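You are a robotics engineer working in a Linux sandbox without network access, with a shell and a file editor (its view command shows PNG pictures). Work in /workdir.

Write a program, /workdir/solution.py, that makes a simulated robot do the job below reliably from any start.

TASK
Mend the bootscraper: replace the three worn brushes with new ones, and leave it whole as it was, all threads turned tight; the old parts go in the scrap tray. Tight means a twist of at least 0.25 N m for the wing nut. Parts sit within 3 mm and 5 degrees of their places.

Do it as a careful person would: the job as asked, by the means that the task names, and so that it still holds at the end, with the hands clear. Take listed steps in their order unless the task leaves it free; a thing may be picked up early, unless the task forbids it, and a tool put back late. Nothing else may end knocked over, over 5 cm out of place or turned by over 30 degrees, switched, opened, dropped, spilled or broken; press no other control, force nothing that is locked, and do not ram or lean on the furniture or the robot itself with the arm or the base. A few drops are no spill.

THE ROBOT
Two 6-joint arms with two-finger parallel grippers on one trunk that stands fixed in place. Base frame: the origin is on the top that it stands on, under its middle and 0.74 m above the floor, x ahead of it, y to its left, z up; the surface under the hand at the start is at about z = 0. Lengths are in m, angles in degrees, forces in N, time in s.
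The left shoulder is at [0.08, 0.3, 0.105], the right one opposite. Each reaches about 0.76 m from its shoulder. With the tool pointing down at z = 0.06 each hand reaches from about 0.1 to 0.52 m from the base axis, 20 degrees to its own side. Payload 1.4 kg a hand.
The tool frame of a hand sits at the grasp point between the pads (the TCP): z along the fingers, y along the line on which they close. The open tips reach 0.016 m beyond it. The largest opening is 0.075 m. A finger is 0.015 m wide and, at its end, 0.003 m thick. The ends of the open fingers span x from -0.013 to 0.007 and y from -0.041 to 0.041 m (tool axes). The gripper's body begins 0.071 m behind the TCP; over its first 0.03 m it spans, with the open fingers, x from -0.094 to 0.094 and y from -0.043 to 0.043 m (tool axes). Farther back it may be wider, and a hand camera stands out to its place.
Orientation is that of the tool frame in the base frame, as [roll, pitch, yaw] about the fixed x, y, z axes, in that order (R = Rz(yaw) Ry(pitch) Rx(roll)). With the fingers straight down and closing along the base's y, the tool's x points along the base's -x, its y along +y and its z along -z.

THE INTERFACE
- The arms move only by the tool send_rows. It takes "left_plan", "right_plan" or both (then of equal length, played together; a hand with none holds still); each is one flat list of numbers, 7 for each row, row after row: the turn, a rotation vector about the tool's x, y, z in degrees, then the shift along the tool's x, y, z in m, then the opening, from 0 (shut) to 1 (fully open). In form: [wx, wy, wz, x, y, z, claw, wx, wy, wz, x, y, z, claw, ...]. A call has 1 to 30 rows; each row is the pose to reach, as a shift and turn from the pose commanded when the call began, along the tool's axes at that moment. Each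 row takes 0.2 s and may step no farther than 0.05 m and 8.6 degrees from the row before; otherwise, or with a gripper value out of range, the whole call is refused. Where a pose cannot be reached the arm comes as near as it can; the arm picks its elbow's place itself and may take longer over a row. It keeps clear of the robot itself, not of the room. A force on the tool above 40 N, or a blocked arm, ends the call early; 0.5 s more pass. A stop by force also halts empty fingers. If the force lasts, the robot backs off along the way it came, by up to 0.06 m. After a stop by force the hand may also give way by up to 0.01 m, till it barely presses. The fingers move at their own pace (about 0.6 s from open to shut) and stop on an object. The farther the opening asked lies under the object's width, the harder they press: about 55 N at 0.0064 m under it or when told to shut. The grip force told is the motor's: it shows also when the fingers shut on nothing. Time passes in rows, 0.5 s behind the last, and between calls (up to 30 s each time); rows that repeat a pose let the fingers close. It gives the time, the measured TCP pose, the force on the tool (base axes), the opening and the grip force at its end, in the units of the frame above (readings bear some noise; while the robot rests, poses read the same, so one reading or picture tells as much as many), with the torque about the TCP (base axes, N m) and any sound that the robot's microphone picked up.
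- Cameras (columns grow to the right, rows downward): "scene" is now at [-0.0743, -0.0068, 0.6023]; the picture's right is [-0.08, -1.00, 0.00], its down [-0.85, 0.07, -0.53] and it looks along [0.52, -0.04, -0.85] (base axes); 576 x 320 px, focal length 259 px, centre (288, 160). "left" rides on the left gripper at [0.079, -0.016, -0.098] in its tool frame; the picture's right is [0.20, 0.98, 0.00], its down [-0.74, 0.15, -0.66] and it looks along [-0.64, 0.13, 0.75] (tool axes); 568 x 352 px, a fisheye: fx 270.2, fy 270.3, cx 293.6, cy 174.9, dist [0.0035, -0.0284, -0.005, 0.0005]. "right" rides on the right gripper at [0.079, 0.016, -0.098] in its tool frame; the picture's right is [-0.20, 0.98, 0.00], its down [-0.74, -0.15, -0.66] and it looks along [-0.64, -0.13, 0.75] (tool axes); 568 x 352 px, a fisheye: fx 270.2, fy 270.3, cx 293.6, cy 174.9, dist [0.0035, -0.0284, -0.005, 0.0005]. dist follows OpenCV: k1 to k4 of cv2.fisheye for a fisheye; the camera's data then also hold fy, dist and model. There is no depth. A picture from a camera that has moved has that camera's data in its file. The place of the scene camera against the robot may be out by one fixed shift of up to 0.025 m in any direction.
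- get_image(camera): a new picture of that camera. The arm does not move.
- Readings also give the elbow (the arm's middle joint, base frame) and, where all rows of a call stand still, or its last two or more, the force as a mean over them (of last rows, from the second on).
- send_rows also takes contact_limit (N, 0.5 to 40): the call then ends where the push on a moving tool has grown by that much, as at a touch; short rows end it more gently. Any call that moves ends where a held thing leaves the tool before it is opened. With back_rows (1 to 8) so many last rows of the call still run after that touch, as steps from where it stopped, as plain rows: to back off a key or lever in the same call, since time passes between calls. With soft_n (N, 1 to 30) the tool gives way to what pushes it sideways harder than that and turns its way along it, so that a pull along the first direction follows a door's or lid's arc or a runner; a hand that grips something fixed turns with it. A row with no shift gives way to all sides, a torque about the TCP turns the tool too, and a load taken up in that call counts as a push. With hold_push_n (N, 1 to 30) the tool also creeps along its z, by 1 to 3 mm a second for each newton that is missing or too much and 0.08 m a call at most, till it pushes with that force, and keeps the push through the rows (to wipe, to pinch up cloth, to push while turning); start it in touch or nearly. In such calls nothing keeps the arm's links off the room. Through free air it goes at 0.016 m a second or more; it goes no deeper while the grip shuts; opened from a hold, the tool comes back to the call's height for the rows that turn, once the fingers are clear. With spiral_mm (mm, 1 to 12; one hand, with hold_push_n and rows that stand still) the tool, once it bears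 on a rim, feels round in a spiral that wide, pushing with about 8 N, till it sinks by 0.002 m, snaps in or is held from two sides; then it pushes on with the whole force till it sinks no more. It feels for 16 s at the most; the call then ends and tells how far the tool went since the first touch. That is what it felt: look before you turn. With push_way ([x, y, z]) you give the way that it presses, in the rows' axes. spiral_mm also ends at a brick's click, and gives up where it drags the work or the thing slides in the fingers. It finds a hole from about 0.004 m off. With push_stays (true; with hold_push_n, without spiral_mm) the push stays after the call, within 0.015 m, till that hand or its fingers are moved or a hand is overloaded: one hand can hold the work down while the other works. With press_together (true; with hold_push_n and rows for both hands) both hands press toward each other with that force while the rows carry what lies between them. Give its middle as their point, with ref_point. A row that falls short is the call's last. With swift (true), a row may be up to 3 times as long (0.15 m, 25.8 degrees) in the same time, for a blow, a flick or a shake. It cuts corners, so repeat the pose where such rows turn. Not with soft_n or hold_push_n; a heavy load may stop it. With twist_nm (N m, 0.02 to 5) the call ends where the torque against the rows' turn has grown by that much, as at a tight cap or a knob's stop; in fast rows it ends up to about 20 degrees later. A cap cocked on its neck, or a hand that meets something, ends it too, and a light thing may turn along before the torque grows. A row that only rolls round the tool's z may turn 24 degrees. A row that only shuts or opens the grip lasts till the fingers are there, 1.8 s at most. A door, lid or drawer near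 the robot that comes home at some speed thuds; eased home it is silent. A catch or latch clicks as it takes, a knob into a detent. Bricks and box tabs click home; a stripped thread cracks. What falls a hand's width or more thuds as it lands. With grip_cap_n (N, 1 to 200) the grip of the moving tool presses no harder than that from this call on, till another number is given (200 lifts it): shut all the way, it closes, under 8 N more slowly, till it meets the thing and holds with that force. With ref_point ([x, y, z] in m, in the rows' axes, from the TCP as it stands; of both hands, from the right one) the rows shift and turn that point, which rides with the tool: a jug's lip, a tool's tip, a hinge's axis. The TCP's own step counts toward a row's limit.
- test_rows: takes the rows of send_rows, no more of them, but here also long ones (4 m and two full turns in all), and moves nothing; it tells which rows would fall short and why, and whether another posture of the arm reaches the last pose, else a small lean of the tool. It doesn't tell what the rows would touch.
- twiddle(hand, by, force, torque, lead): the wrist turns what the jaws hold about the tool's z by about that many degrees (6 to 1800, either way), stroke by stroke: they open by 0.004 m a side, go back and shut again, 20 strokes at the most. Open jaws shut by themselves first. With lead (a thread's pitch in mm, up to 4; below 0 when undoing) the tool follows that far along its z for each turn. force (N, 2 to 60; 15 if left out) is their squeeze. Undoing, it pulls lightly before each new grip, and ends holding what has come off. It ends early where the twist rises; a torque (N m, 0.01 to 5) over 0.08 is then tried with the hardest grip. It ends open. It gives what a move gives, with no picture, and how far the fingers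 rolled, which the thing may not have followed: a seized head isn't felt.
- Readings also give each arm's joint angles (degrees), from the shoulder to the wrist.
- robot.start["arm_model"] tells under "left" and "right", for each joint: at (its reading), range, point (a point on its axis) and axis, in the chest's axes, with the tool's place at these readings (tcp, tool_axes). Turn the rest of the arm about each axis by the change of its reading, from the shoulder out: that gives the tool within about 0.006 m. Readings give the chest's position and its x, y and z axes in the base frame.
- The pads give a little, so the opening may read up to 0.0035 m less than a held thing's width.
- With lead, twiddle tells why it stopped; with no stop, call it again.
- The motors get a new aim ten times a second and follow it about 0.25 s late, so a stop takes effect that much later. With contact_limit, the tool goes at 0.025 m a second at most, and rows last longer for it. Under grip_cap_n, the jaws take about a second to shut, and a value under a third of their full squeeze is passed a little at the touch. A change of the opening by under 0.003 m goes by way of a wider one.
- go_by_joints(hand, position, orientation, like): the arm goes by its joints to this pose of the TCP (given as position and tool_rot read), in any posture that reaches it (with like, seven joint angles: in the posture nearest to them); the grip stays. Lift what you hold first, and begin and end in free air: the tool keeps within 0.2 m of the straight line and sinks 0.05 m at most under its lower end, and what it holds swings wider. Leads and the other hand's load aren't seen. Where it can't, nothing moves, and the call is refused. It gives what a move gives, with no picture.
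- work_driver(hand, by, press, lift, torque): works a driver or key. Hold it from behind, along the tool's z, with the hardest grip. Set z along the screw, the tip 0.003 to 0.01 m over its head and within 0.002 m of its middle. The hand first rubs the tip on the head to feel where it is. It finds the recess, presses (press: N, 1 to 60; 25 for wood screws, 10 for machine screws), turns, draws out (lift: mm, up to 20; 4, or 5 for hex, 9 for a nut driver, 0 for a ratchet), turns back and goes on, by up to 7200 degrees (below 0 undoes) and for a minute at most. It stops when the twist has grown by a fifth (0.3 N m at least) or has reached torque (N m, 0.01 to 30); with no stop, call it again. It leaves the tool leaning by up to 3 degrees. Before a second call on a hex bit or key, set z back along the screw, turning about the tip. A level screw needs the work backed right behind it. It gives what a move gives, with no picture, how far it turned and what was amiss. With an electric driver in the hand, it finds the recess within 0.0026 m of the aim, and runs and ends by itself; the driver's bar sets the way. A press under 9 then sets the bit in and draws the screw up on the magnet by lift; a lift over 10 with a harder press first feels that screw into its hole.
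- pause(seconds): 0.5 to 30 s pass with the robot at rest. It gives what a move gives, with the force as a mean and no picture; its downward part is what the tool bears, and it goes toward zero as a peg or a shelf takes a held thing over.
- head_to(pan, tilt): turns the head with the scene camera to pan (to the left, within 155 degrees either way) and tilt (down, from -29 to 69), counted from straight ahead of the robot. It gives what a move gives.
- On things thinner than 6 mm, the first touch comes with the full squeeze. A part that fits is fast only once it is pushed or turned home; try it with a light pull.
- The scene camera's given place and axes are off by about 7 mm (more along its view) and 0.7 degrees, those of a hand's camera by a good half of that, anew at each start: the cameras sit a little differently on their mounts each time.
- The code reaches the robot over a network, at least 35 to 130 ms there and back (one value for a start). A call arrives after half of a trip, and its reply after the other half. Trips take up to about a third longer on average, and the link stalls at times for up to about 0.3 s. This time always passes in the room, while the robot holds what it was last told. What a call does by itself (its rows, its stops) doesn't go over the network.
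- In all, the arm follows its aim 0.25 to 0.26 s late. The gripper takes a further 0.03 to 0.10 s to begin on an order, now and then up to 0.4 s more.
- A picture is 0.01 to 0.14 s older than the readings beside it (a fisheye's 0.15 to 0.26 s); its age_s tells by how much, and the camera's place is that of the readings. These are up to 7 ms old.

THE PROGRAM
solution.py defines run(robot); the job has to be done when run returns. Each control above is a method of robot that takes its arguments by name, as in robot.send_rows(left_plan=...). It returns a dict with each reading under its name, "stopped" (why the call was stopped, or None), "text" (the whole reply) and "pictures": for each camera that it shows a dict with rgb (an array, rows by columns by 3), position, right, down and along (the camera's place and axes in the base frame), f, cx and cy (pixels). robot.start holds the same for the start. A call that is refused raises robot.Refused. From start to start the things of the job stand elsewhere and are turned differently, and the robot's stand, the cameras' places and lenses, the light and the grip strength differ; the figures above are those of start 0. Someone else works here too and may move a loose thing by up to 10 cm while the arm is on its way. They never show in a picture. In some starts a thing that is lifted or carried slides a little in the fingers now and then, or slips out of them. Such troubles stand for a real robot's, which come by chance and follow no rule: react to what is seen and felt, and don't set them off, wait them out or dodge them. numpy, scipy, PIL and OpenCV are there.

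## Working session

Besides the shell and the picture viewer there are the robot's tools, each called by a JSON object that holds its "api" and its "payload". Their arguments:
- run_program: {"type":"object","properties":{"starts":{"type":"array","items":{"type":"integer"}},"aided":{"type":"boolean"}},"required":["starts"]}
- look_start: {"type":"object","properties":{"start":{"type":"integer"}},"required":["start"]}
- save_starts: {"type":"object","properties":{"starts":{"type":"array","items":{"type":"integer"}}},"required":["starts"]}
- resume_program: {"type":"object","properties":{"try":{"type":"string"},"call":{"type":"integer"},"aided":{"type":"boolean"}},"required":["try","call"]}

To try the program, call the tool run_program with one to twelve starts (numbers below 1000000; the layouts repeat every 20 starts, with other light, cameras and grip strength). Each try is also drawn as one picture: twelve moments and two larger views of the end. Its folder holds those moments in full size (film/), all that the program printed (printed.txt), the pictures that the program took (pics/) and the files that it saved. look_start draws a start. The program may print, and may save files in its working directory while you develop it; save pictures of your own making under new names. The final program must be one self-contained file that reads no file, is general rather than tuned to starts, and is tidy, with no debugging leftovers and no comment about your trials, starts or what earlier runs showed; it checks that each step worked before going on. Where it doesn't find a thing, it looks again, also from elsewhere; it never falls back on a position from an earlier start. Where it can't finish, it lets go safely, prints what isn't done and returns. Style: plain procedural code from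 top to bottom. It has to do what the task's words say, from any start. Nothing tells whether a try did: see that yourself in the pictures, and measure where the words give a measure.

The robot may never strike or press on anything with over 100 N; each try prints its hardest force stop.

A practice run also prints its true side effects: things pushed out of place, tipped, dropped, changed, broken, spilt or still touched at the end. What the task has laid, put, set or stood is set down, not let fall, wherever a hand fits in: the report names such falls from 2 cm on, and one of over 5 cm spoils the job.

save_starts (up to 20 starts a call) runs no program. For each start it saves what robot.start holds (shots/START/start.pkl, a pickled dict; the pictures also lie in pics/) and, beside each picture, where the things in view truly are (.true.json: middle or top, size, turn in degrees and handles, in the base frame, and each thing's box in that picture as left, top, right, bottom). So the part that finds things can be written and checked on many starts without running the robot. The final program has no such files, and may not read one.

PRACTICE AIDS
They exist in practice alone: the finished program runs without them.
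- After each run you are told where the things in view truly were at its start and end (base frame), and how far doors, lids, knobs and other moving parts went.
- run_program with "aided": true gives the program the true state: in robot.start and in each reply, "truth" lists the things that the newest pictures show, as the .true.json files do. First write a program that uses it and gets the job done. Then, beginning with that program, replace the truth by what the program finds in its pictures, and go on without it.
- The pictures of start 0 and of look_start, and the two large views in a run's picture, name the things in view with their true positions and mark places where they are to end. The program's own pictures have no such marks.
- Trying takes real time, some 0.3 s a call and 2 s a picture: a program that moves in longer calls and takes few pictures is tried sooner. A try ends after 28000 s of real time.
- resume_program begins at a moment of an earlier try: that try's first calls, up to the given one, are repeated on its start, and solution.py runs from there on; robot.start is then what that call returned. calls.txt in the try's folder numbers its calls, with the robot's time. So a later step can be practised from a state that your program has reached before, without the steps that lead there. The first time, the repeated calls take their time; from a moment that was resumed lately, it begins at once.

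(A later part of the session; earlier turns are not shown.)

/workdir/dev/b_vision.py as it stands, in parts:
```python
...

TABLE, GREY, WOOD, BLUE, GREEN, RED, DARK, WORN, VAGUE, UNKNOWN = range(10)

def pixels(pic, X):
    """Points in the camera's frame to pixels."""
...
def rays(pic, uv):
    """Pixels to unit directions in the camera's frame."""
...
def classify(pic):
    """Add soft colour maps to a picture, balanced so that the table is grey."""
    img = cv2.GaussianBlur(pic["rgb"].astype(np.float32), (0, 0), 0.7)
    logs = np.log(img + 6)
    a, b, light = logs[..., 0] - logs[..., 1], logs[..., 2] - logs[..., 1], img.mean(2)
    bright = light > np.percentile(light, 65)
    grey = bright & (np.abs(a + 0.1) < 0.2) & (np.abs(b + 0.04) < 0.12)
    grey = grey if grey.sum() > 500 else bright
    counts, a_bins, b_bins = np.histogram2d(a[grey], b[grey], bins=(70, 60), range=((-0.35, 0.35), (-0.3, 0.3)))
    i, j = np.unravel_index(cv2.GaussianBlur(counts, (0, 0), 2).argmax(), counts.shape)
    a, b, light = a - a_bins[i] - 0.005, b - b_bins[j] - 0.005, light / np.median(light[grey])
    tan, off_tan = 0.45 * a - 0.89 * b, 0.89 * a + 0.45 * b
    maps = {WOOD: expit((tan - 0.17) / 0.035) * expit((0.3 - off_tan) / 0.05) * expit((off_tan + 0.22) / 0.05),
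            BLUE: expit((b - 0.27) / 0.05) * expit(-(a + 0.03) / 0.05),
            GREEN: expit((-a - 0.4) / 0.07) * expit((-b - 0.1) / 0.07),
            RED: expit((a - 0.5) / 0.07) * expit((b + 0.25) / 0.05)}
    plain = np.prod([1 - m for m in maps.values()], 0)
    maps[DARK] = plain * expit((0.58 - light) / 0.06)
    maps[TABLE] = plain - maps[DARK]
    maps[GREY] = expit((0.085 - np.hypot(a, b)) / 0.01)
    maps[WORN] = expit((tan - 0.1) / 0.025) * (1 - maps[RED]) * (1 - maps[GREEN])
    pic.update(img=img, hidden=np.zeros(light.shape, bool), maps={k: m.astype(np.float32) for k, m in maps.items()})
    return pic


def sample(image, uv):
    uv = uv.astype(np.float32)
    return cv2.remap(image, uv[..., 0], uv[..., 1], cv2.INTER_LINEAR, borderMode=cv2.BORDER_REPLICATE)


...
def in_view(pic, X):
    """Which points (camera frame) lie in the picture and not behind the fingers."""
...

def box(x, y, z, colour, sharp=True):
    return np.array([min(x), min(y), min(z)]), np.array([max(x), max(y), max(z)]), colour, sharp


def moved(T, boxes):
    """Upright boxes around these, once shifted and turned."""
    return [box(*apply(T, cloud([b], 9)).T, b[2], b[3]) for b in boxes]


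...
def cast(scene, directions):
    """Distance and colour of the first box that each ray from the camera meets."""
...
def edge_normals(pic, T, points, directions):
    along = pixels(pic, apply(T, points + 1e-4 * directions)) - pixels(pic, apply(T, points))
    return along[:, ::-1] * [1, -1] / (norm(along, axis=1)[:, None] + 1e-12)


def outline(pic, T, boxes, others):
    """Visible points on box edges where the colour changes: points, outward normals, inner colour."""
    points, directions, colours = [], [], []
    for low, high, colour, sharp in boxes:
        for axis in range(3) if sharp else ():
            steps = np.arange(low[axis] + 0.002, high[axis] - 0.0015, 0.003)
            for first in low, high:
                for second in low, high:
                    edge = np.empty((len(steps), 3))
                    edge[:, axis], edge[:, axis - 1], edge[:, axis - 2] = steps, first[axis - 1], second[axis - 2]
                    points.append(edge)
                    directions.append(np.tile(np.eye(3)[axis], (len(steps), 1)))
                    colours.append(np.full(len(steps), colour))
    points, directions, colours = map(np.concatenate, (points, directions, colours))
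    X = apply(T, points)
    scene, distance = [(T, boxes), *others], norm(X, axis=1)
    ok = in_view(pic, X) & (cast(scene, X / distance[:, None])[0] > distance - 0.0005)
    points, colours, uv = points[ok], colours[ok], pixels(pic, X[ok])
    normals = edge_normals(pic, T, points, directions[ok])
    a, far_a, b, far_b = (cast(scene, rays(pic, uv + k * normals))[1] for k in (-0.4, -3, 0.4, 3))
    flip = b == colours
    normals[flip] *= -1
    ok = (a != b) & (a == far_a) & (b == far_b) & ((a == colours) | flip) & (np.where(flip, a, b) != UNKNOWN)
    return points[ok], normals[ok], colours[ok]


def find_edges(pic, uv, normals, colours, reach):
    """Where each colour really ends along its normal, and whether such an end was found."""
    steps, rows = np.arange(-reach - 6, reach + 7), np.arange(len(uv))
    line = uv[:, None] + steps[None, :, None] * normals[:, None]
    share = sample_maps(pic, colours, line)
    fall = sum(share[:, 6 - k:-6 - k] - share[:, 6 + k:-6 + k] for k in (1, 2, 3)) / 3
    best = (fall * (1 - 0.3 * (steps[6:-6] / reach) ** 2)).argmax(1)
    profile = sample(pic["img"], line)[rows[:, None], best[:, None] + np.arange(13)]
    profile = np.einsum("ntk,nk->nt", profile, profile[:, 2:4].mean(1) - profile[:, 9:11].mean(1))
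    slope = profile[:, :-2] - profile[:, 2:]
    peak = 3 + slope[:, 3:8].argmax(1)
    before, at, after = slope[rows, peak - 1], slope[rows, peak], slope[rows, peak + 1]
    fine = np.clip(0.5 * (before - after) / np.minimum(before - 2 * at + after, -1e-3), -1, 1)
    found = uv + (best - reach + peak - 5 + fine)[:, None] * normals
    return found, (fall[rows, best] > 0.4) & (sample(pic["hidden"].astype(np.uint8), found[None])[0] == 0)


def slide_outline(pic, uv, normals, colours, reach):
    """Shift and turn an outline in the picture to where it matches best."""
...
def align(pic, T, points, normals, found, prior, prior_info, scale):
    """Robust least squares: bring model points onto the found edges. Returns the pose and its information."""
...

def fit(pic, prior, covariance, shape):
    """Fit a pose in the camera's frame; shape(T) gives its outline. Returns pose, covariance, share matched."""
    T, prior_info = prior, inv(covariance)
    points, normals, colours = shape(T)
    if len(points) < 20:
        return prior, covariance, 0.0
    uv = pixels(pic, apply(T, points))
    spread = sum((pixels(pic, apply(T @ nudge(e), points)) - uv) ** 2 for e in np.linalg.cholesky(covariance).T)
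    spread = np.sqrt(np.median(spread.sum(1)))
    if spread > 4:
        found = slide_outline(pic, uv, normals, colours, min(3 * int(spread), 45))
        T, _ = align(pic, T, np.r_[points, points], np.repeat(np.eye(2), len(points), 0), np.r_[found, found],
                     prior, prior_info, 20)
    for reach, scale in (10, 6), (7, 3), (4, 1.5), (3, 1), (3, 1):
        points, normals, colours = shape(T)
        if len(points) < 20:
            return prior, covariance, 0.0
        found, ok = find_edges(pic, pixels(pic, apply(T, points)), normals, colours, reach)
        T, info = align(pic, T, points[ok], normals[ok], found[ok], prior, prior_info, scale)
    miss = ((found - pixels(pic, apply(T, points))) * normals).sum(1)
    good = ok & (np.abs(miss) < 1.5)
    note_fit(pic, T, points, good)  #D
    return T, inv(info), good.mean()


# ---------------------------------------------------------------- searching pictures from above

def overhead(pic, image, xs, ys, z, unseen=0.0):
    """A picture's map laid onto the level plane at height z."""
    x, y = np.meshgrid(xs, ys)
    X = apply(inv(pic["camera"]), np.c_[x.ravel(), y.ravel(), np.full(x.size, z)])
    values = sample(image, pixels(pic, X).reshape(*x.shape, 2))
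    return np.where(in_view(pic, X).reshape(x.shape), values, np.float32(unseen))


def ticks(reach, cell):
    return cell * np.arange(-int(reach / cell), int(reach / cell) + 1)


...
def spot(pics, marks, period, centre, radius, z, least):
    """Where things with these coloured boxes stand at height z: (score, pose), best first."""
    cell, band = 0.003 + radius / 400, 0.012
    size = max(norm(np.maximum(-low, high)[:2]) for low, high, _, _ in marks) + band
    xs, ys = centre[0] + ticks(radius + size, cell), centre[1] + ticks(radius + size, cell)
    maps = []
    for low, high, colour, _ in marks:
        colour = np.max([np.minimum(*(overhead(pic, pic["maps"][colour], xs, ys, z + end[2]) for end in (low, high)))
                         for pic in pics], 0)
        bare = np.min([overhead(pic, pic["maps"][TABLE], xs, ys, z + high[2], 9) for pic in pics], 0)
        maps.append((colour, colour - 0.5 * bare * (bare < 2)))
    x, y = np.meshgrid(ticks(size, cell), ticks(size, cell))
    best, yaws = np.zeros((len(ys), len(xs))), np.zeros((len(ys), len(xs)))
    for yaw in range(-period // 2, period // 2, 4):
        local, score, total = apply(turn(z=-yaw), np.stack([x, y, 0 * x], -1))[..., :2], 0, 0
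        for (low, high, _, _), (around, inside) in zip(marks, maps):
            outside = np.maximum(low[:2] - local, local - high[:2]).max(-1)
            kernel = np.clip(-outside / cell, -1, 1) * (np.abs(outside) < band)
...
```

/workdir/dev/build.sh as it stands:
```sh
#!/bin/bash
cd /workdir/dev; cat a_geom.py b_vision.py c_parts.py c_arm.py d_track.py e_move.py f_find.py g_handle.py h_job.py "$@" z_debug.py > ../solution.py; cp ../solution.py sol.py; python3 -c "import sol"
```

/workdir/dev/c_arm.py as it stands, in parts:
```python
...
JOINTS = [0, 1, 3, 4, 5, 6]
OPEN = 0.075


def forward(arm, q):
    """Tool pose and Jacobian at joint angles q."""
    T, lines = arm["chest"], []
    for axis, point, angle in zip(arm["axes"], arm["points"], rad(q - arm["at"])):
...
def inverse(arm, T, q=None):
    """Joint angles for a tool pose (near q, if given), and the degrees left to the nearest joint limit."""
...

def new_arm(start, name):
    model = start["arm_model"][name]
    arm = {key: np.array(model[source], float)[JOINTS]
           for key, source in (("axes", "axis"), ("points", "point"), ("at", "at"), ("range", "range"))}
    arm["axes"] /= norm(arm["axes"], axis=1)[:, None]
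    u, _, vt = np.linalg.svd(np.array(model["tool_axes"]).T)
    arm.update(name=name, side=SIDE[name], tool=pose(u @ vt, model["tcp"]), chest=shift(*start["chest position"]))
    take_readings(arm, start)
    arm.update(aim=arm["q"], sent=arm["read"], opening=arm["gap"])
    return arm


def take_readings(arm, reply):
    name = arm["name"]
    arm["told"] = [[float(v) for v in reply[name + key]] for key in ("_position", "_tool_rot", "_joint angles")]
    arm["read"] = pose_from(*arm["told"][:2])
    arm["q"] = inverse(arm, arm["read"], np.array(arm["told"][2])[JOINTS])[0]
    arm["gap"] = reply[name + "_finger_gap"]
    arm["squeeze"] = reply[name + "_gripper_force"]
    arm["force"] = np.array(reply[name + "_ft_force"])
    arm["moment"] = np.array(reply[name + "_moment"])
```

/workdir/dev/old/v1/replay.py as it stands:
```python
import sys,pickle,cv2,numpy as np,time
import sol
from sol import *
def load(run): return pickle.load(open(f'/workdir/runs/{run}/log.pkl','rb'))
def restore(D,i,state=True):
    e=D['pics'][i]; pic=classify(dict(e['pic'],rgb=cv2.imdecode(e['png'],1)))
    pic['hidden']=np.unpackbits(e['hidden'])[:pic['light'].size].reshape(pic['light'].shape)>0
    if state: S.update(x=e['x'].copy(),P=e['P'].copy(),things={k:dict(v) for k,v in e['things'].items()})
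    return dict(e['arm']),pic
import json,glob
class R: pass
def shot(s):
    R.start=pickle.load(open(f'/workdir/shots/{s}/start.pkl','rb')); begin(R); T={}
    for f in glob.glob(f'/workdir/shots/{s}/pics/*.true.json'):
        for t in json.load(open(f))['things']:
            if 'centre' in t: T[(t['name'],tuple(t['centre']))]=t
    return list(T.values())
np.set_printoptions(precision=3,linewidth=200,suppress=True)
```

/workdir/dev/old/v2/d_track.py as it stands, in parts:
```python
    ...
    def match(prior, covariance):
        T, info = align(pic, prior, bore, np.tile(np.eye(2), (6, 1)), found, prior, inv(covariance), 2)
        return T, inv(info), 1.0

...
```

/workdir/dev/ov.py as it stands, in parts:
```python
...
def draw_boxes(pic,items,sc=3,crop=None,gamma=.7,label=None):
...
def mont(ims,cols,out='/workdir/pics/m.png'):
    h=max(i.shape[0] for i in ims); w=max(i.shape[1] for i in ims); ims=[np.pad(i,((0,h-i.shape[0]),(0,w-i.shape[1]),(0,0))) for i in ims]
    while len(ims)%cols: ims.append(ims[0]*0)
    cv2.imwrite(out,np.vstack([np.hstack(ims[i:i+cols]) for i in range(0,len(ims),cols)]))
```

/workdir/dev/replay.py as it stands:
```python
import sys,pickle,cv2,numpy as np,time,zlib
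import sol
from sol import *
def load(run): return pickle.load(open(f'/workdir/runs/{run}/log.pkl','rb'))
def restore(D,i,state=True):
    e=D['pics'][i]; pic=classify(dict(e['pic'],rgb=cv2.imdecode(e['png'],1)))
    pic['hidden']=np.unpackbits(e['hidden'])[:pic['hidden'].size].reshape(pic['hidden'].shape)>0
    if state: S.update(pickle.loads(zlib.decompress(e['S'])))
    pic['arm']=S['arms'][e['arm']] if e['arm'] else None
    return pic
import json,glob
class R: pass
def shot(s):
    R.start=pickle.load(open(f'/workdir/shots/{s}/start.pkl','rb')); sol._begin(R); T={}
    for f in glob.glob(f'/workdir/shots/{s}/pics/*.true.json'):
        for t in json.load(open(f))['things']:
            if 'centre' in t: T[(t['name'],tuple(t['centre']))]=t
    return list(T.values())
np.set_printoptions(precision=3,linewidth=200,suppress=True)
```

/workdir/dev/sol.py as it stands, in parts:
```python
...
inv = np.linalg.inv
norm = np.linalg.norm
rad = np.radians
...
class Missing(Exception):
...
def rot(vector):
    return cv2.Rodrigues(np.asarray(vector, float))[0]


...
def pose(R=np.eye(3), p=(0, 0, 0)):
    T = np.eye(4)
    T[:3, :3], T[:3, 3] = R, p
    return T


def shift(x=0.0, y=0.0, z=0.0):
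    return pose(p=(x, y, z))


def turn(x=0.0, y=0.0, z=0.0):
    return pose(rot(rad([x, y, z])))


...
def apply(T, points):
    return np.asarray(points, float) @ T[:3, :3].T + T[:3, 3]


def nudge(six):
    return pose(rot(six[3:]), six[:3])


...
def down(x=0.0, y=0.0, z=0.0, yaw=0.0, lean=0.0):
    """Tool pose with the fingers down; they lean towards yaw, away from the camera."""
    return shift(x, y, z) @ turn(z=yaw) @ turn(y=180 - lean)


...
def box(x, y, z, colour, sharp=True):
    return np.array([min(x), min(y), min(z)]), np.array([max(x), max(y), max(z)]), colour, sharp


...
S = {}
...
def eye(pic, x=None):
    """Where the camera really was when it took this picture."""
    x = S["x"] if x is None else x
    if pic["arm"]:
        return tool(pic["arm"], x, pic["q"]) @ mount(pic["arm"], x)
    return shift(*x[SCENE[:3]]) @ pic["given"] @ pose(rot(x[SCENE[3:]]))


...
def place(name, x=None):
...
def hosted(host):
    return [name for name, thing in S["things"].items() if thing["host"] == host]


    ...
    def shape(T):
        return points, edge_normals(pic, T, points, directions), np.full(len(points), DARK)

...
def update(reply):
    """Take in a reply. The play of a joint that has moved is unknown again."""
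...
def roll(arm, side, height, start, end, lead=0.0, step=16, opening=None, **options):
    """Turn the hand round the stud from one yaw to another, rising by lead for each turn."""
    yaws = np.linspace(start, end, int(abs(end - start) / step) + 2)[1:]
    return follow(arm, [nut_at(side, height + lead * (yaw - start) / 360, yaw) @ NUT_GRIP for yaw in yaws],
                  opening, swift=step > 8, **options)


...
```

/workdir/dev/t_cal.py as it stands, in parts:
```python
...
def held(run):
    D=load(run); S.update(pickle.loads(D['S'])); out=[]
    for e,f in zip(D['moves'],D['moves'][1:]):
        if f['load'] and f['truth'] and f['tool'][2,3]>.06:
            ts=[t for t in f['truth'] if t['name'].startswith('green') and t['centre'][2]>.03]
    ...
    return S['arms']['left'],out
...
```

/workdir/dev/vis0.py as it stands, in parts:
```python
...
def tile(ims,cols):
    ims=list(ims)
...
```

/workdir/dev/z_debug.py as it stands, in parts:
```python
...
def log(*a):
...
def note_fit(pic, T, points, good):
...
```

```bash
cd /workdir/runs; f() { sed -n "$2" $1/log.txt | sed 's/base \[.*//' | cut -c1-200; }; f 008_start3 "420,423p;428,446p;466,486p"; echo; f 008_start4 "428,440p;498,513p"; cd ../dev; python3 - <<'EOF'
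from ov import *
ims=[]
for run,i in ('009_start9',5),('008_start3',26),('008_start3',35),('008_start4',35):
    D=load(run); pic=restore(D,i); ims.append(draw_boxes(pic,[(inv(eye(pic))@place(n),S['things'][n]['boxes'][:1],(0,255,255)) for n in hosted(None) if n[:3] in('new','wor')],1.6,label=(run,i)))
mont(ims,2)
EOF
```

```text
 travel height 0.07 room 21.8 rows 19
t392 c228 l [197.2 439.  148.8] yaw 44.7 z [0.1 0.2] lag [ 0.1 -0.3  0.4 -0.7 -0.3 -0.8] F [ 0.9 -1.4 -0.7] Mz -0.01 gap 52.3 0.0   
  TEST [159.   1.  20.] every row is in reach
GRIP worn brush 2 right [ 0.003 -0.     0.02 ] lean 10 0
PHOTO 32 right
  spots []
  spots []
 travel height 0.07 room 15.7 rows 19
t402 c233 r [ 202.5 -299.3  149.5] yaw 0.1 z [ 0.2 -0. ] lag [ 0.5  0.8 -0.6 -0.8  0.4 -0.2] F [3.  0.1 2.1] Mz 0.04 gap 49.8 0.0   
PHOTO 33 scene
  spots [('0.36', array([155.,   7.,   0.]), -86)]
   fit 1.00 surprise 0.0 [-0. -0.  0.] [ 0.  0. -0.]
  see worn brush 2
   fit 0.29 surprise 2.9 [-16.5   3.3  -0. ] [ 0.  -0.   0.4]
 travel height 0.15 room 38.3 rows 17
t407 c235 l [142.2  45.5 149.2] yaw -71.7 z [-0.5  0.3] lag [ 0.  -1.2  1.6 -0.4 -0.1 -0.2] F [-0.2  1.4 -0.1] Mz -0.02 gap 52.3 0.1   
PHOTO 34 left
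  spots [('0.64', array([162.,   4.,   0.]), -90)]
   fit 1.00 surprise 0.0 [ 0. -0.  0.] [-0. -0. -0.]
  see worn brush 2
   fit 0.68 surprise 9.1 [29.5  3.9  0. ] [ 0.   0.  -1.7]
TROUBLE the worn brush 2 was not at its place
t409 c237 l [142.3  44.9 149.2] yaw -71.7 z [-0.6  0.2] lag [-0.  -1.1  1.4 -0.3 -0.2 -0.2] F [-1.2  2.4 -1.7] Mz 0.03 gap 62.2 0.0   
 travel height 0.15 room 47.1 rows 10
t427 c247 r [150.7 -62.  148.2] yaw 69.0 z [-0.  -0.2] lag [ 0.1 -0.2  0.6  0.2 -0.3  0.5] F [-0.6 -1.5 -0.2] Mz -0.05 gap 49.8 0.2   
PHOTO 37 right
  spots [('0.47', array([159.,  -0.,   0.]), -90)]
   fit 1.00 surprise 0.0 [-0. -0.  0.] [-0.  0.  0.]
  see worn brush 2
   fit 0.32 surprise 10.2 [-31.4   4.1   0.2] [ 0.  -0.   1.4]
 travel height 0.15 room 46.1 rows 5
t430 c249 r [ 273.8 -157.8  148.1] yaw 33.5 z [ 0.1 -0.4] lag [ 0.2  0.2  0.1 -0.6  0.6 -0. ] F [ 0.1  0.1 -0.3] Mz 0.06 gap 49.8 0.0   
PHOTO 38 right
  spots [('0.60', array([159.,  -4.,   0.]), -90)]
   fit 1.00 surprise 0.0 [-0.  0.  0.] [ 0.  0. -0.]
  see worn brush 2
   fit 0.00 surprise 0.0 [ 0. -0.  0.] [ 0.  0. -0.]
 travel height 0.15 room -49.8 rows 10
t433 c251 r [ 34.1 -49.5 151.6] yaw 96.0 z [-0.  -0.1] lag [-4.3  0.3 -0.6  0.   0.3  0.2] F [ 1.  -2.  -0.5] Mz -0.1 gap 49.6 0.1   {'right hand out of reach, approached as far as the arm can': "row 
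TROUBLE the right arm was held up on its way
t435 c253 r [ 39.  -48.9 152.6] yaw 95.4 z [0.8 0.3] lag [-0.6 -0.2 -0.  -0.1  0.9  0. ] F [1.5 0.3 0.4] Mz -0.06 gap 59.4 0.0   
t436 c254 r [ 40.2 -48.3 176.3] yaw 95.4 z [0.7 1.6] lag [-0.4  0.9  0.4 -0.3  0.3 -0.1] F [-0.6  1.8 -1.1] Mz -0.02 gap 59.6 0.1   
  TEST [166. -29.  20.] every row is in reach
GRIP worn brush 2 right [ 0.003 -0.     0.02 ] lean 10 0

  lookouts 19 [('2.2', array([ -0., -70.,  30.]), 30), ('2.7', array([ -0., -70.,  80.]), 30)]
  TEST [228.   1.  50.] every row is in reach
 travel height 0.07 room 14.9 rows 21
t402 c231 r [229.4   0.5  51.5] yaw 119.6 z [ 5.  -8.6] lag [ 0.1 -0.6 -0.8  0.7 -0.3  0.3] F [0.9 1.7 1.6] Mz -0.04 gap 50.3 0.1   
PHOTO 32 right
  spots []
  spots []
 travel height 0.07 room 16.9 rows 21
t407 c233 r [ 199.2 -330.4  150. ] yaw -12.0 z [ 0.2 -0.2] lag [ 0.3  0.1 -0.3 -0.4  0.5 -0.4] F [2.4 1.2 0.7] Mz 0.07 gap 50.3 0.0   
PHOTO 33 scene
  spots [('0.39', array([155.,   7.,   0.]), -86)]
   fit 1.00 surprise 0.0 [-0.  0.  0.] [ 0.  0. -0.]
  see worn brush 2
  spots [('0.38', array([155.,   8.,   0.]), -86)]
   fit 1.00 surprise 0.0 [0. 0. 0.] [-0.  0.  0.]
  see worn brush 2
   fit 0.21 surprise 1.2 [10.1 -4.   0. ] [0.  0.  0.7]
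 travel height 0.15 room 40.2 rows 16
t449 c258 l [145.6  70.  149.7] yaw -69.8 z [-0.2 -0.6] lag [ 0.1 -0.9  0.9 -0.2 -0.  -0.1] F [-0.3  1.8 -0.9] Mz -0.05 gap 62.2 0.1   
PHOTO 40 left
  spots [('0.55', array([159.,  12.,   0.]), -90)]
   fit 1.00 surprise 0.0 [ 0. -0.  0.] [-0. -0.  0.]
  see worn brush 2
   fit 0.43 surprise 12.3 [-34.6  -2.8   0. ] [-0.  -0.  -1.2]
 travel height 0.15 room -49.9 rows 5
t451 c260 l [ 44.7  55.8 150.1] yaw -93.7 z [-0.   0.3] lag [-6.7 -0.3  0.3 -0.1 -0.4 -0.5] F [ 0.3  1.2 -0.9] Mz 0.03 gap 62.2 0.1   {'left hand out of reach, approached as far as the arm can': "row 
TROUBLE the left arm was held up on its way
t453 c262 l [ 47.6  56.1 150.4] yaw -93.3 z [0.5 0.2] lag [-0.3 -0.2  0.1 -0.   0.5  0.1] F [ 1.6 -1.1  0.1] Mz 0.05 gap 72.1 0.0   
t454 c263 l [ 48.4  56.7 174.6] yaw -93.3 z [ 0.4 -0.3] lag [-0.4  0.5  0.7 -0.4  0.3 -0.1] F [ 0.5  0.7 -1.8] Mz 0.01 gap 72.1 0.0   
```

View /workdir/pics/m.png

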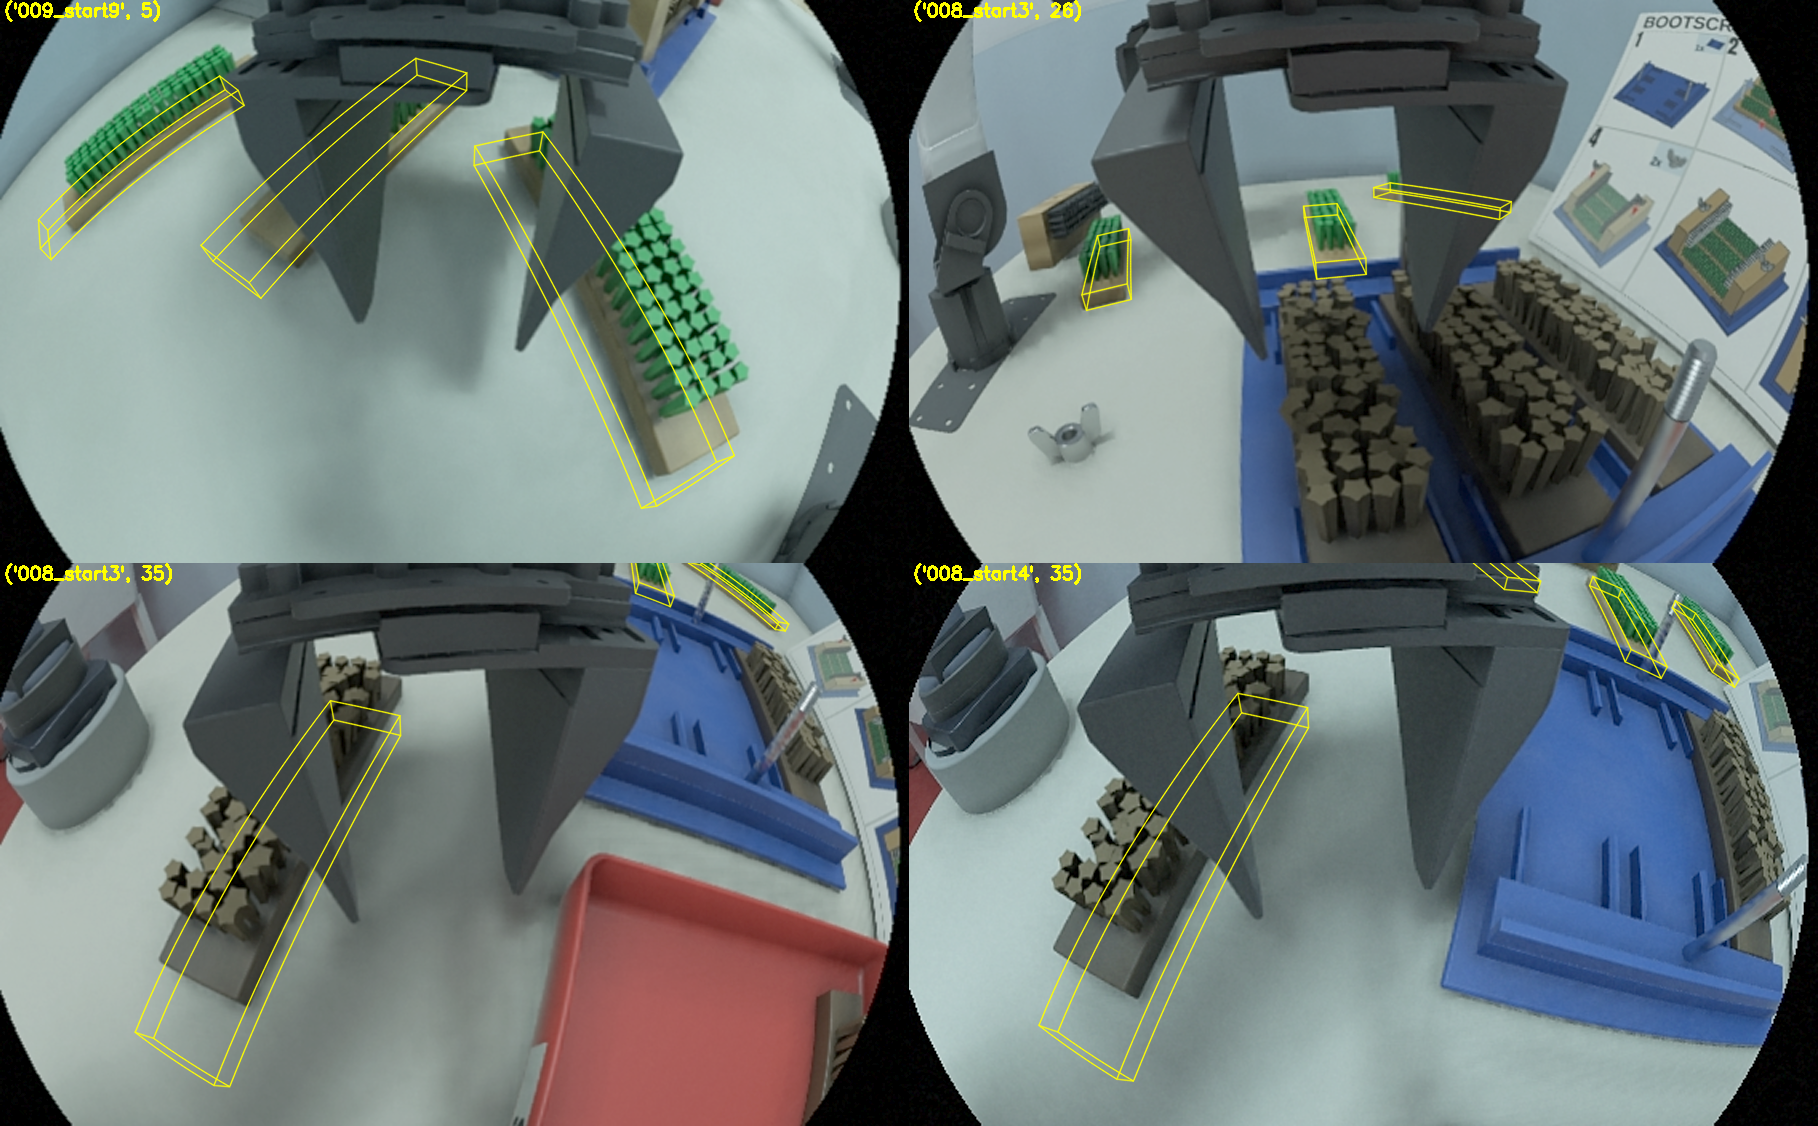

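```bash
cd /workdir/dev; python3 - <<'EOF'
from ov import *
import glob,os
rows=[]
for r in sorted(glob.glob('../runs/00[789]_*')+glob.glob('../runs/010_*')):
    D=load(os.path.basename(r))
    for e in D['moves']:
        if not e['stop'] and not e['opt'] and e['tool'][2,3]>.045: rows.append((e['q'][2],np.abs(e['q']-e['qs'])[1:3].max(),1000*(e['read'][2,3]-e['sent'][2,3]),norm(e['F'])))
rows=np.array(rows)
for a in list(range(0,60,5))+[60,80,100,120]:
    k=(rows[:,0]>=a)&(rows[:,0]<a+(5 if a<60 else 20))
    if k.any(): print(a,k.sum(),np.percentile(rows[k,1],[50,90,100]).round(1),np.percentile(rows[k,2],[10,50,90]).round(1),np.median(rows[k,3]).round(1))
print(S.keys(), pickle.loads(D['S'])['arms']['left']['range'].T)
D=load('008_start3'); print([ (e['q'].round(),e['qs'].round()) for e in D['moves'] if 344<e['t']<350])
ims=[]
T1=[box((-.11,.11),(-.115,.115),(0.035,.035),0),box((-.107,.107),(-.112,.112),(0.004,.004),0)]
for run,i in ('008_start0',28),('008_start0',36),('008_start3',35),('008_start0',37):
    D=load(run); pic=restore(D,i); P=place('base')@shift(.01,-.3)
    ims.append(draw_boxes(pic,[(inv(eye(pic))@P,T1,(0,255,255))],1.7 if pic['arm'] else 4,None if pic['arm'] else (60,130,300,280),label=(run,i)))
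mont(ims,2)
EOF
```

```text
30 1 [1.6 1.6 1.6] [2.9 2.9 2.9] 7.8
35 1 [3.4 3.4 3.4] [4.5 4.5 4.5] 11.2
40 10 [1.1 2.1 2.1] [-9.7  2.4  5.8] 9.3
45 11 [0.6 1.6 2.2] [-1.   1.3  3.9] 7.0
50 101 [0.8 1.3 2.6] [-8.1 -5.3  3.1] 3.4
55 40 [0.7 1.6 2.4] [-11.6   0.3   3. ] 4.3
60 398 [0.7 1.3 3. ] [-8.4 -1.7  2.6] 2.9
80 894 [0.6 1.2 2.5] [-6.4 -0.8  2.2] 2.7
100 559 [0.6 0.9 1.6] [-4.3 -0.4  3.2] 2.7
120 156 [0.7 1.7 2.1] [-7.9 -0.2  9. ] 2.7
dict_keys([]) [[-148.  -88.    2.  -88.    2. -118.]
 [ 173.  118.  175.   88.  178.  118.]]
[(array([ 58.,  54.,  36.,  69.,  78., -30.]), array([ 58.,  56.,  33.,  69.,  78., -31.])), (array([ 59.,  64.,  26.,  73.,  78., -30.]), array([ 59.,  65.,  26.,  73.,  78., -30.])), (array([ 59.,  64.,  27.,  73.,  78., -30.]), array([ 59.,  65.,  26.,  73.,  78., -30.])), (array([ 59.,  54.,  42.,  64.,  78., -30.]), array([ 59.,  54.,  40.,  64.,  77., -30.]))]
```

View /workdir/pics/m.png

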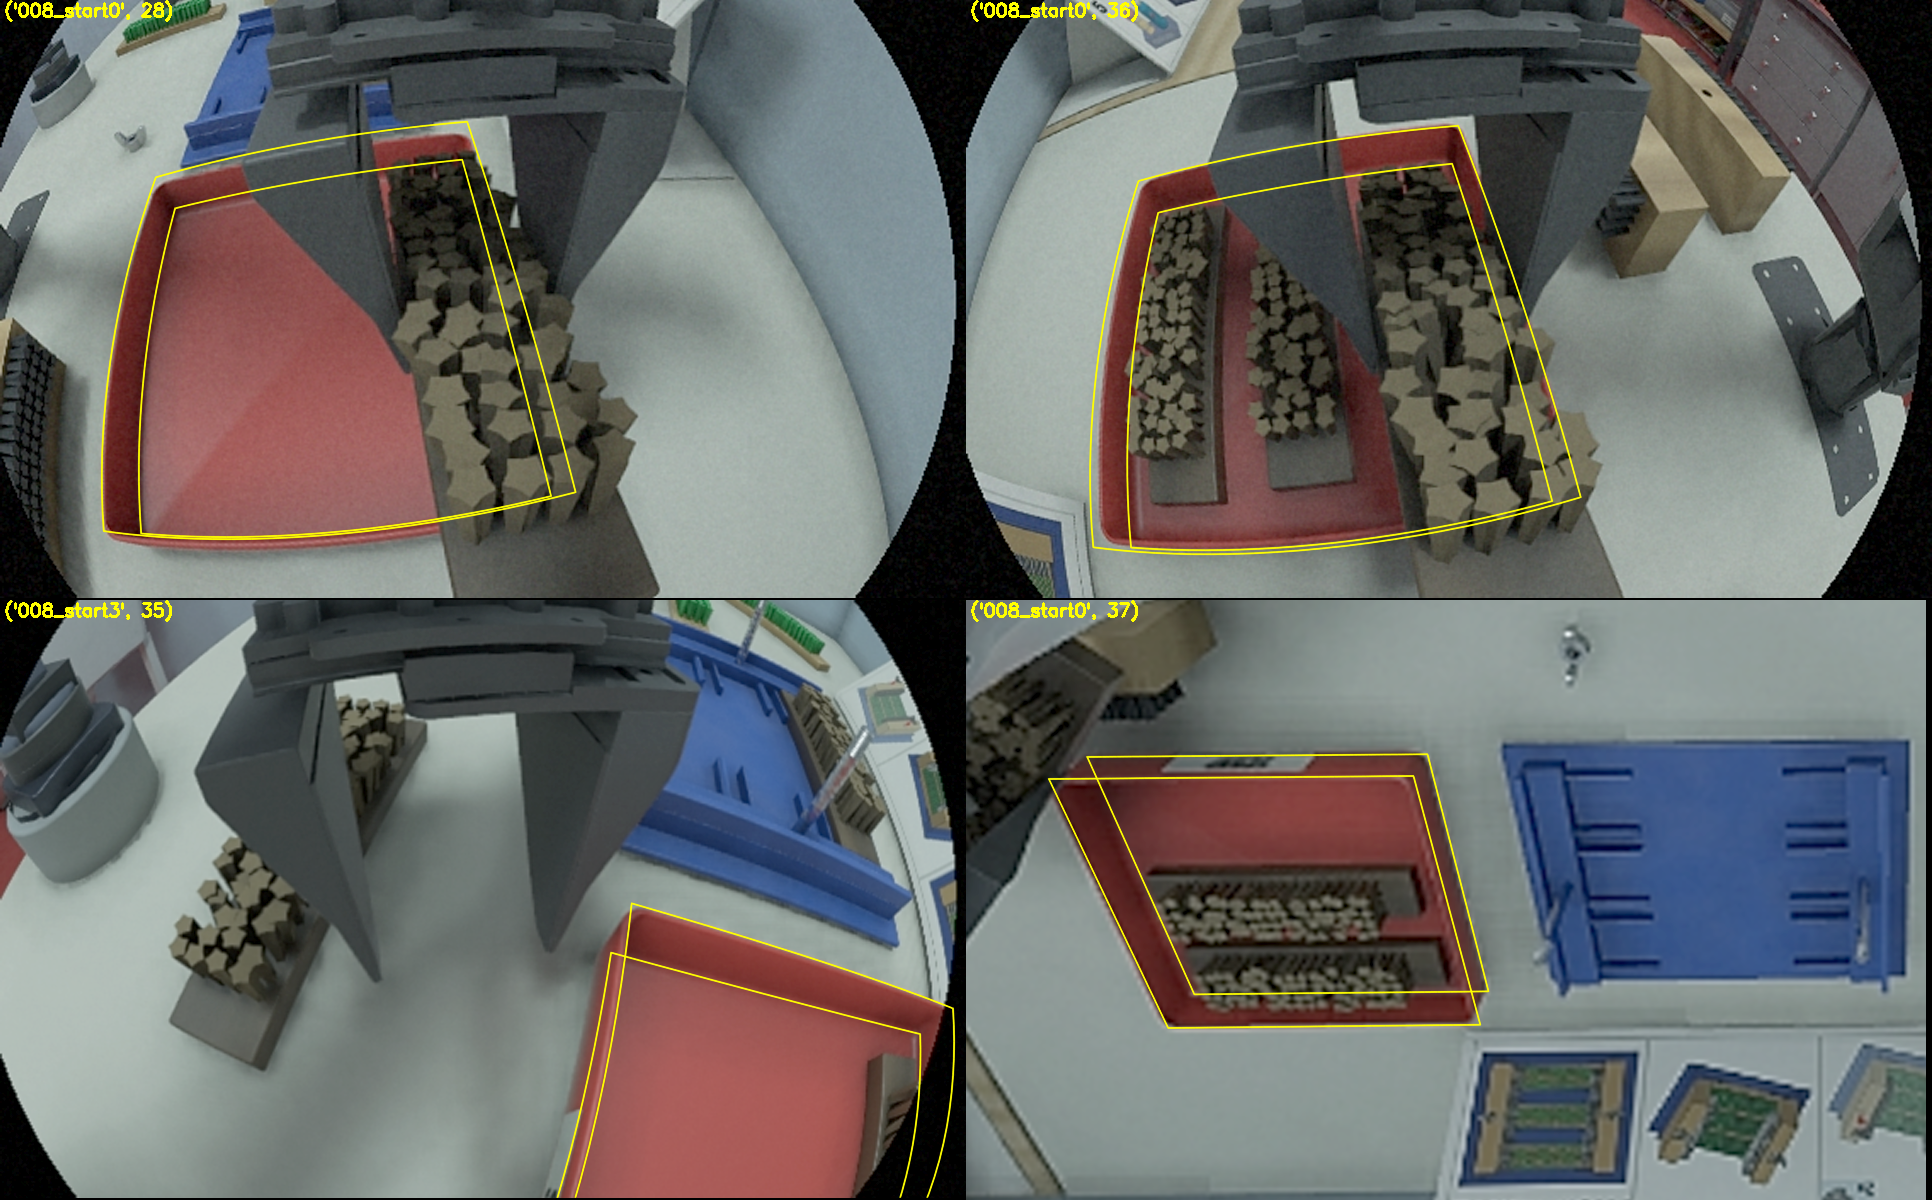

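```bash
cd /workdir/dev; mkdir -p old/v3; cp [a-h]_*.py c_parts.py z_debug.py old/v3/; python3 - <<'EOF'
from t_cal import *
for run,off,sh,tl in (('010_start0',[1.6,.5,.3,.6,2.9,-5.2],[7.4,-.4,-5.7],[-12.7,-24.3]),('010_start5',[0,-.2,-.2,-3.5,-.1,1.5],[-14.8,-3.7,-1.9],[-9.1,-3.8]),('010_start4',[.4,-.3,0,-1.1,1.9,.8],[-3.5,-2.2,-3.8],[4,-5.5]),('010_start12',[-.6,.1,0,-3.8,-1.8,-1.3],[-13.9,1.9,-3],[7.8,-12.2])):
    m=pickle.load(open('/tmp/ba_%s.pkl'%run,'rb'))[0]
    A=shift(*np.array(sh)/1000)@shift(*m['points'][0])@pose(rot([tl[0]/1000,tl[1]/1000,0]))@shift(*-m['points'][0])
    print(run,m['points'][0],[ (1000*((A@forward(m,q+off)[0])[:3,3]-forward(m,q)[0][:3,3])).round(1) for q in (m['at'],inverse(m,down(.35,.15*m['side'],.05))[0],inverse(m,down(.3,.3*m['side'],.05))[0])])
EOF
python3 - <<'EOF'
import re
def sub(path,pairs):
    s=open(path).read()
    for a,b in pairs:
        assert s.count(a)==1,(path,a,s.count(a)); s=s.replace(a,b)
    open(path,'w').write(s)
sub('b_vision.py',[
('''    maps[WORN] = expit((tan - 0.1) / 0.025) * (1 - maps[RED]) * (1 - maps[GREEN])
''','''    maps[WORN] = np.maximum(expit((tan - 0.1) / 0.025) * (1 - maps[RED]) * (1 - maps[GREEN]),
                            plain * expit((0.45 - light) / 0.05))
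    maps[TUFTS] = np.log(maps[GREEN] * img[..., 1] + 20)
'''),
("TABLE, GREY, WOOD, BLUE, GREEN, RED, DARK, WORN, VAGUE, UNKNOWN = range(10)","TABLE, GREY, WOOD, BLUE, GREEN, TUFTS, RED, DARK, WORN, UNKNOWN = range(10)"),
('''def box(x, y, z, colour, sharp=True):
    return np.array([min(x), min(y), min(z)]), np.array([max(x), max(y), max(z)]), colour, sharp
''','''def box(x, y, z, colour, radius=0.0):
    """A coloured box. Its edges are matched to pictures if their radius is given."""
    return np.array([min(x), min(y), min(z)]), np.array([max(x), max(y), max(z)]), colour, radius
'''),
])
s=open('b_vision.py').read()
a=s.index('def outline('); b=s.index('def find_edges(')
s=s[:a]+'''def in_sight(pic, scene, X):
    distance = norm(X, axis=1)
    return in_view(pic, X) & (cast(scene, X / distance[:, None])[0] > distance - 0.0005)


def outline(pic, T, boxes, others):
    """Visible points on box edges where the colour changes: points, outward normals, inner colour."""
    edges = []
    for low, high, colour, radius in boxes:
        for axis in range(3) if radius else ():
            for first, second in (-1, -1), (-1, 1), (1, -1), (1, 1):
                corner, along = np.roll([0, first, second], axis), np.eye(3)[axis]
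                steps = ticks((high - low)[axis] / 2 - 0.0015, 0.003)[:, None]
                points = (low + high + corner * (high - low)) / 2 + steps * along
                edges.append(np.c_[points, np.tile([*along, *corner, radius, colour], (len(steps), 1))])
    edges, scene = np.concatenate(edges), [(T, boxes), *others]
    edges = edges[in_sight(pic, scene, apply(T, edges[:, :3]))]
    points, along, corners, radii, colours = np.split(edges, [3, 6, 9, 10], 1)
    uv, normals, colours = pixels(pic, apply(T, points)), edge_normals(pic, T, points, along), colours[:, 0].astype(int)
    a, far_a, b, far_b = (cast(scene, rays(pic, uv + k * normals))[1] for k in (-0.4, -3, 0.4, 3))
    flip = b == colours
    normals[flip] *= -1
    ok = (a != b) & (a == far_a) & (b == far_b) & ((a == colours) | flip) & (np.where(flip, a, b) != UNKNOWN)
    out = np.cross(along, points - inv(T)[:3, 3])
    out *= (np.sign((out * corners).sum(1)) / norm(out, axis=1))[:, None]
    return (points + radii * (out - corners))[ok], normals[ok], colours[ok]


TUFT = np.array([0.008, 0.0085, 0])
GAPS = np.array([TUFT * (i, j, 0) + (0, 0, 0.038) for i in range(-8, 9) for j in (-1, 0, 1)])
CELL = np.array([(a, b, 0) for a in np.arange(-2.5, 3) / 6 for b in np.arange(-2.5, 3) / 6])


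def find_gaps(pic, T, scene):
    """Where the dark gaps between a new brush's tufts lie: points, weighted normals, places found, which are clear."""
    X = apply(T, (GAPS[:, None] + CELL * TUFT).reshape(-1, 3))
    seen = in_sight(pic, scene, X).reshape(len(GAPS), -1).all(1)
    light = sample(pic["maps"][TUFTS], pixels(pic, X).reshape(len(GAPS), -1, 2))
    uv, found = pixels(pic, apply(T, GAPS)), []
    for axis in 0, 1:
        step, normals = TUFT * np.eye(3)[axis], edge_normals(pic, T, GAPS, np.eye(3)[1 - axis])
        wave = -light @ np.exp(2j * np.pi * CELL[:, axis]) / len(CELL)
        size = np.abs(((pixels(pic, apply(T, GAPS + step)) - uv) * normals).sum(1))
        places = pixels(pic, apply(T, GAPS + step * np.angle(wave)[:, None] / (2 * np.pi)))
        found.append([v[seen & (size > 7)] for v in (GAPS, normals * np.minimum(14 / size, 1)[:, None], places,
                                                     np.abs(wave) > 0.02)])
    return [np.concatenate(v) for v in zip(*found)]


'''+s[b:]
a=s.index('def fit('); b=s.index('# ---------------------------------------------------------------- searching')
s=s[:a]+'''def fit(pic, prior, covariance, shape, gaps=None, start=None):
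    """Fit a pose in the camera's frame to shape(T), the outline, and to gaps(T). Returns pose, covariance, share matched."""
    T, prior_info, rounds = prior if start is None else start, inv(covariance), [(4, 1.5), (3, 1), (3, 1), (3, 1)]
    points, normals, colours = shape(T)
    if len(points) >= 20 and start is None:
        uv, rounds = pixels(pic, apply(T, points)), [(10, 6), (7, 3)] + rounds
        spread = sum((pixels(pic, apply(T @ nudge(e), points)) - uv) ** 2 for e in np.linalg.cholesky(covariance).T)
        spread = np.sqrt(np.median(spread.sum(1)))
        if spread > 4:
            found = slide_outline(pic, uv, normals, colours, min(3 * int(spread), 45))
            T, _ = align(pic, T, np.r_[points, points], np.repeat(np.eye(2), len(points), 0), np.r_[found, found],
                         prior, prior_info, 20)
    for reach, scale in rounds:
        points, normals, colours = shape(T)
        matches = [gaps(T)] if gaps and reach < 5 else []
        if len(points):
            matches.append((points, normals, *find_edges(pic, pixels(pic, apply(T, points)), normals, colours, reach)))
        if sum(len(match[0]) for match in matches) < 20:
            return prior, covariance, 0.0
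        points, normals, found, ok = map(np.concatenate, zip(*matches))
        T, info = align(pic, T, points[ok], normals[ok], found[ok], prior, prior_info, scale)
    miss = ((found - pixels(pic, apply(T, points))) * normals).sum(1)
    good = ok & (np.abs(miss) < 1.5)
    note_fit(pic, T, points, good)  #D
    return T, inv(info), good.mean()


'''+s[b:]
s=s.replace('''        colour = np.max([np.minimum(*(overhead(pic, pic["maps"][colour], xs, ys, z + end[2]) for end in (low, high)))
                         for pic in pics], 0)
''','''        colour = np.max([np.minimum(*(overhead(pic, pic["maps"][colour], xs, ys, z + end[2]) for end in (low, high)))
                         for pic in pics], 0)
''')
open('b_vision.py','w').write(s)

sub('c_arm.py',[
('''    take_readings(arm, start)
    arm.update(aim=arm["q"], sent=arm["read"], opening=arm["gap"])
''','''    arm.update(motors=arm["at"], slack=np.zeros(6))
    take_readings(arm, start)
    arm.update(aim=arm["motors"], sent=arm["read"], opening=arm["gap"])
'''),
('''def new_arm(''','''def sag(arm, q):
    """The degrees by which the hand's weight bends the wrist beyond its motors."""
    T, J = forward(arm, q)
    weight = np.array([0, 0, -9.0])
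    return GIVE * (J.T @ np.r_[weight, np.cross(-0.1 * T[:3, 2], weight)])


def new_arm('''),
('''    arm["q"] = inverse(arm, arm["read"], np.array(arm["told"][2])[JOINTS])[0]
''','''    motors = inverse(arm, arm["read"], np.array(arm["told"][2])[JOINTS])[0]
    arm.update(motors=motors, slack=np.clip(arm["slack"] + arm["motors"] - motors, -BACKLASH, BACKLASH))
    arm["q"] = motors + arm["slack"] + sag(arm, motors)
'''),
('OPEN = 0.075\n','''OPEN = 0.075
BACKLASH = np.array([0.14, 0, 0, 0.03, 0.07, 0.04])          # degrees by which each joint trails its motor
FRICTION = np.array([0.25, 0.49, 0.48, 0.39, 0.37, 0.3])     # degrees by which each motor trails its aim
STIFFNESS = rad([80, 80, 80, 10, 10, 10])                    # N m per degree between aim and motor
GIVE = np.array([0, 0, 0, 0.47, 0.47, 0])                    # degrees per N m between motor and joint
'''),
])
EOF
cat > c_parts.py <<'EOF'
# ---------------------------------------------------------------- the parts
# Each part has x along its length, and its origin under its middle or its hole.
# boxes: its shape; marks: what to search for; period: the turn after which it looks the same;
# entry: how far it sinks into its seat; the rest tells how it is held.

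STUD_Y, STUD_TOP, SIDE_TOP, PITCH, THREAD = 0.1015, 0.099, 0.086, 0.00125, 0.008
SOLE_GRIP = dict(period=180, entry=0.014, width=0.04, opening=0.05, weight=1.0, middle=0.0, height=0.0085,
                 leans=(10, 20, 0, 30), offsets=(0, 0.02, -0.02, 0.035, -0.035), hover=0.05)
BASE = dict(kind="base", period=180, marks=[box((-0.105, 0.105), (-0.135, 0.135), (0.007, 0.007), BLUE)],
            boxes=[box((-0.1047, 0.1047), (-0.1347, 0.1347), (0.0017, 0.0077), BLUE, 0.003)]
            + [part for T in (turn(), turn(z=180)) for part in moved(T, [
                box((-0.095, 0.095), (0.115, 0.119), (0.008, 0.036), BLUE, 0.001),
                box((-0.095, 0.095), (0.093, 0.115), (0.008, 0.022), BLUE),
                box((-0.086, 0.086), (0.05, 0.093), (0.008, 0.017), BLUE),
                box((-0.004, 0.004), (STUD_Y - 0.004, STUD_Y + 0.004), (0.008, STUD_TOP), UNKNOWN)])])
TRAY = dict(kind="tray", period=180, marks=[box((-0.11, 0.11), (-0.115, 0.115), (0.002, 0.033), RED)],
            boxes=[box((-0.11, 0.11), (-0.115, 0.115), (0, 0.004), RED, 0.002)]
            + [part for T in (turn(), turn(z=180)) for part in moved(T, [
                box((-0.104, 0.104), (0.112, 0.115), (0, 0.035), RED, 0.001),
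                box((0.107, 0.11), (-0.109, 0.109), (0, 0.035), RED, 0.001)])])
NEW_BRUSH = dict(SOLE_GRIP, kind="new brush", marks=[box((-0.072, 0.072), (-0.017, 0.017), (0.022, 0.036), GREEN)],
                 boxes=[box((-0.092, 0.092), (-0.02, 0.02), (0, 0.014), WOOD, 0.0015),
                        box((-0.073, 0.073), (-0.018, 0.018), (0.014, 0.038), GREEN)])
WORN_BRUSH = dict(SOLE_GRIP, kind="worn brush", marks=[box((-0.085, 0.085), (-0.02, 0.02), (0.01, 0.03), WORN)],
                  boxes=[box((-0.092, 0.092), (-0.02, 0.02), (0, 0.014), WORN, 0.0015),
                         box((-0.076, 0.076), (-0.02, 0.02), (0.014, 0.038), UNKNOWN)])
SIDE_BRUSH = dict(kind="side brush", period=360, entry=STUD_TOP - 0.022, width=0.056, opening=0.075, weight=2.5,
                  middle=-0.016, height=0.035, leans=(15, 20, 25, 30), offsets=(0, -0.02), hover=0.05,
                  marks=[box((-0.088, 0.088), (-0.024, 0.012), (0.064, 0.064), WOOD),
                         box((-0.08, 0.08), (-0.044, -0.024), (0.06, 0.06), DARK)],
                  boxes=[box((-0.088, 0.088), (-0.024, 0.012), (0, 0.064), WOOD, 0.0016),
                         box((-0.08, 0.08), (-0.044, -0.024), (0.024, 0.062), DARK)])
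NUT = dict(kind="nut", period=180, entry=STUD_TOP - SIDE_TOP - THREAD, width=0.0165, opening=0.075, weight=0.2,
           middle=0.0, height=0.009, leans=(10, 15, 20), offsets=(0,), hover=0.03, marks=[],
           boxes=[box((-0.02, 0.02), (-0.012, 0.012), (0, 0.022), UNKNOWN)])

SOLE_SEATS = [shift(x, 0, 0.008) @ turn(z=90) for x in (-0.062, 0, 0.062)]
SIDE_SEATS = {"left": shift(0, STUD_Y, 0.022), "right": shift(0, -STUD_Y, 0.022) @ turn(z=180)}
NUT_SEATS = {"left": shift(0, STUD_Y, SIDE_TOP) @ turn(z=90), "right": shift(0, -STUD_Y, SIDE_TOP) @ turn(z=90)}
TRAY_SEATS = [shift(x, 0, 0.004) @ turn(z=90) for x in (0.065, 0, -0.065)]


EOF
```

```text
010_start0 [ 0.06  -0.3   -0.041] [array([ 0.2, -1.5, -0.6]), array([ 0.7, -4.8, -4.4]), array([ 0.9, -5.1, -1.9])]
010_start5 [ 0.06  -0.3   -0.041] [array([-0. , -0.6, -1.3]), array([-0.7,  5.1, -2.2]), array([ 0.9, -1.4, -1.6])]
010_start4 [ 0.06   0.3   -0.041] [array([ 0.2, -0.3, -1.1]), array([ 1.7, -2.2, -2.4]), array([ 0.9,  0.6, -2. ])]
010_start12 [ 0.06   0.3   -0.041] [array([ 0.2, -0. , -2. ]), array([-1. , -5.9, -2.6]), array([ 1. , -0.4, -2.6])]cp: warning: source file 'c_parts.py' specified more than once
```

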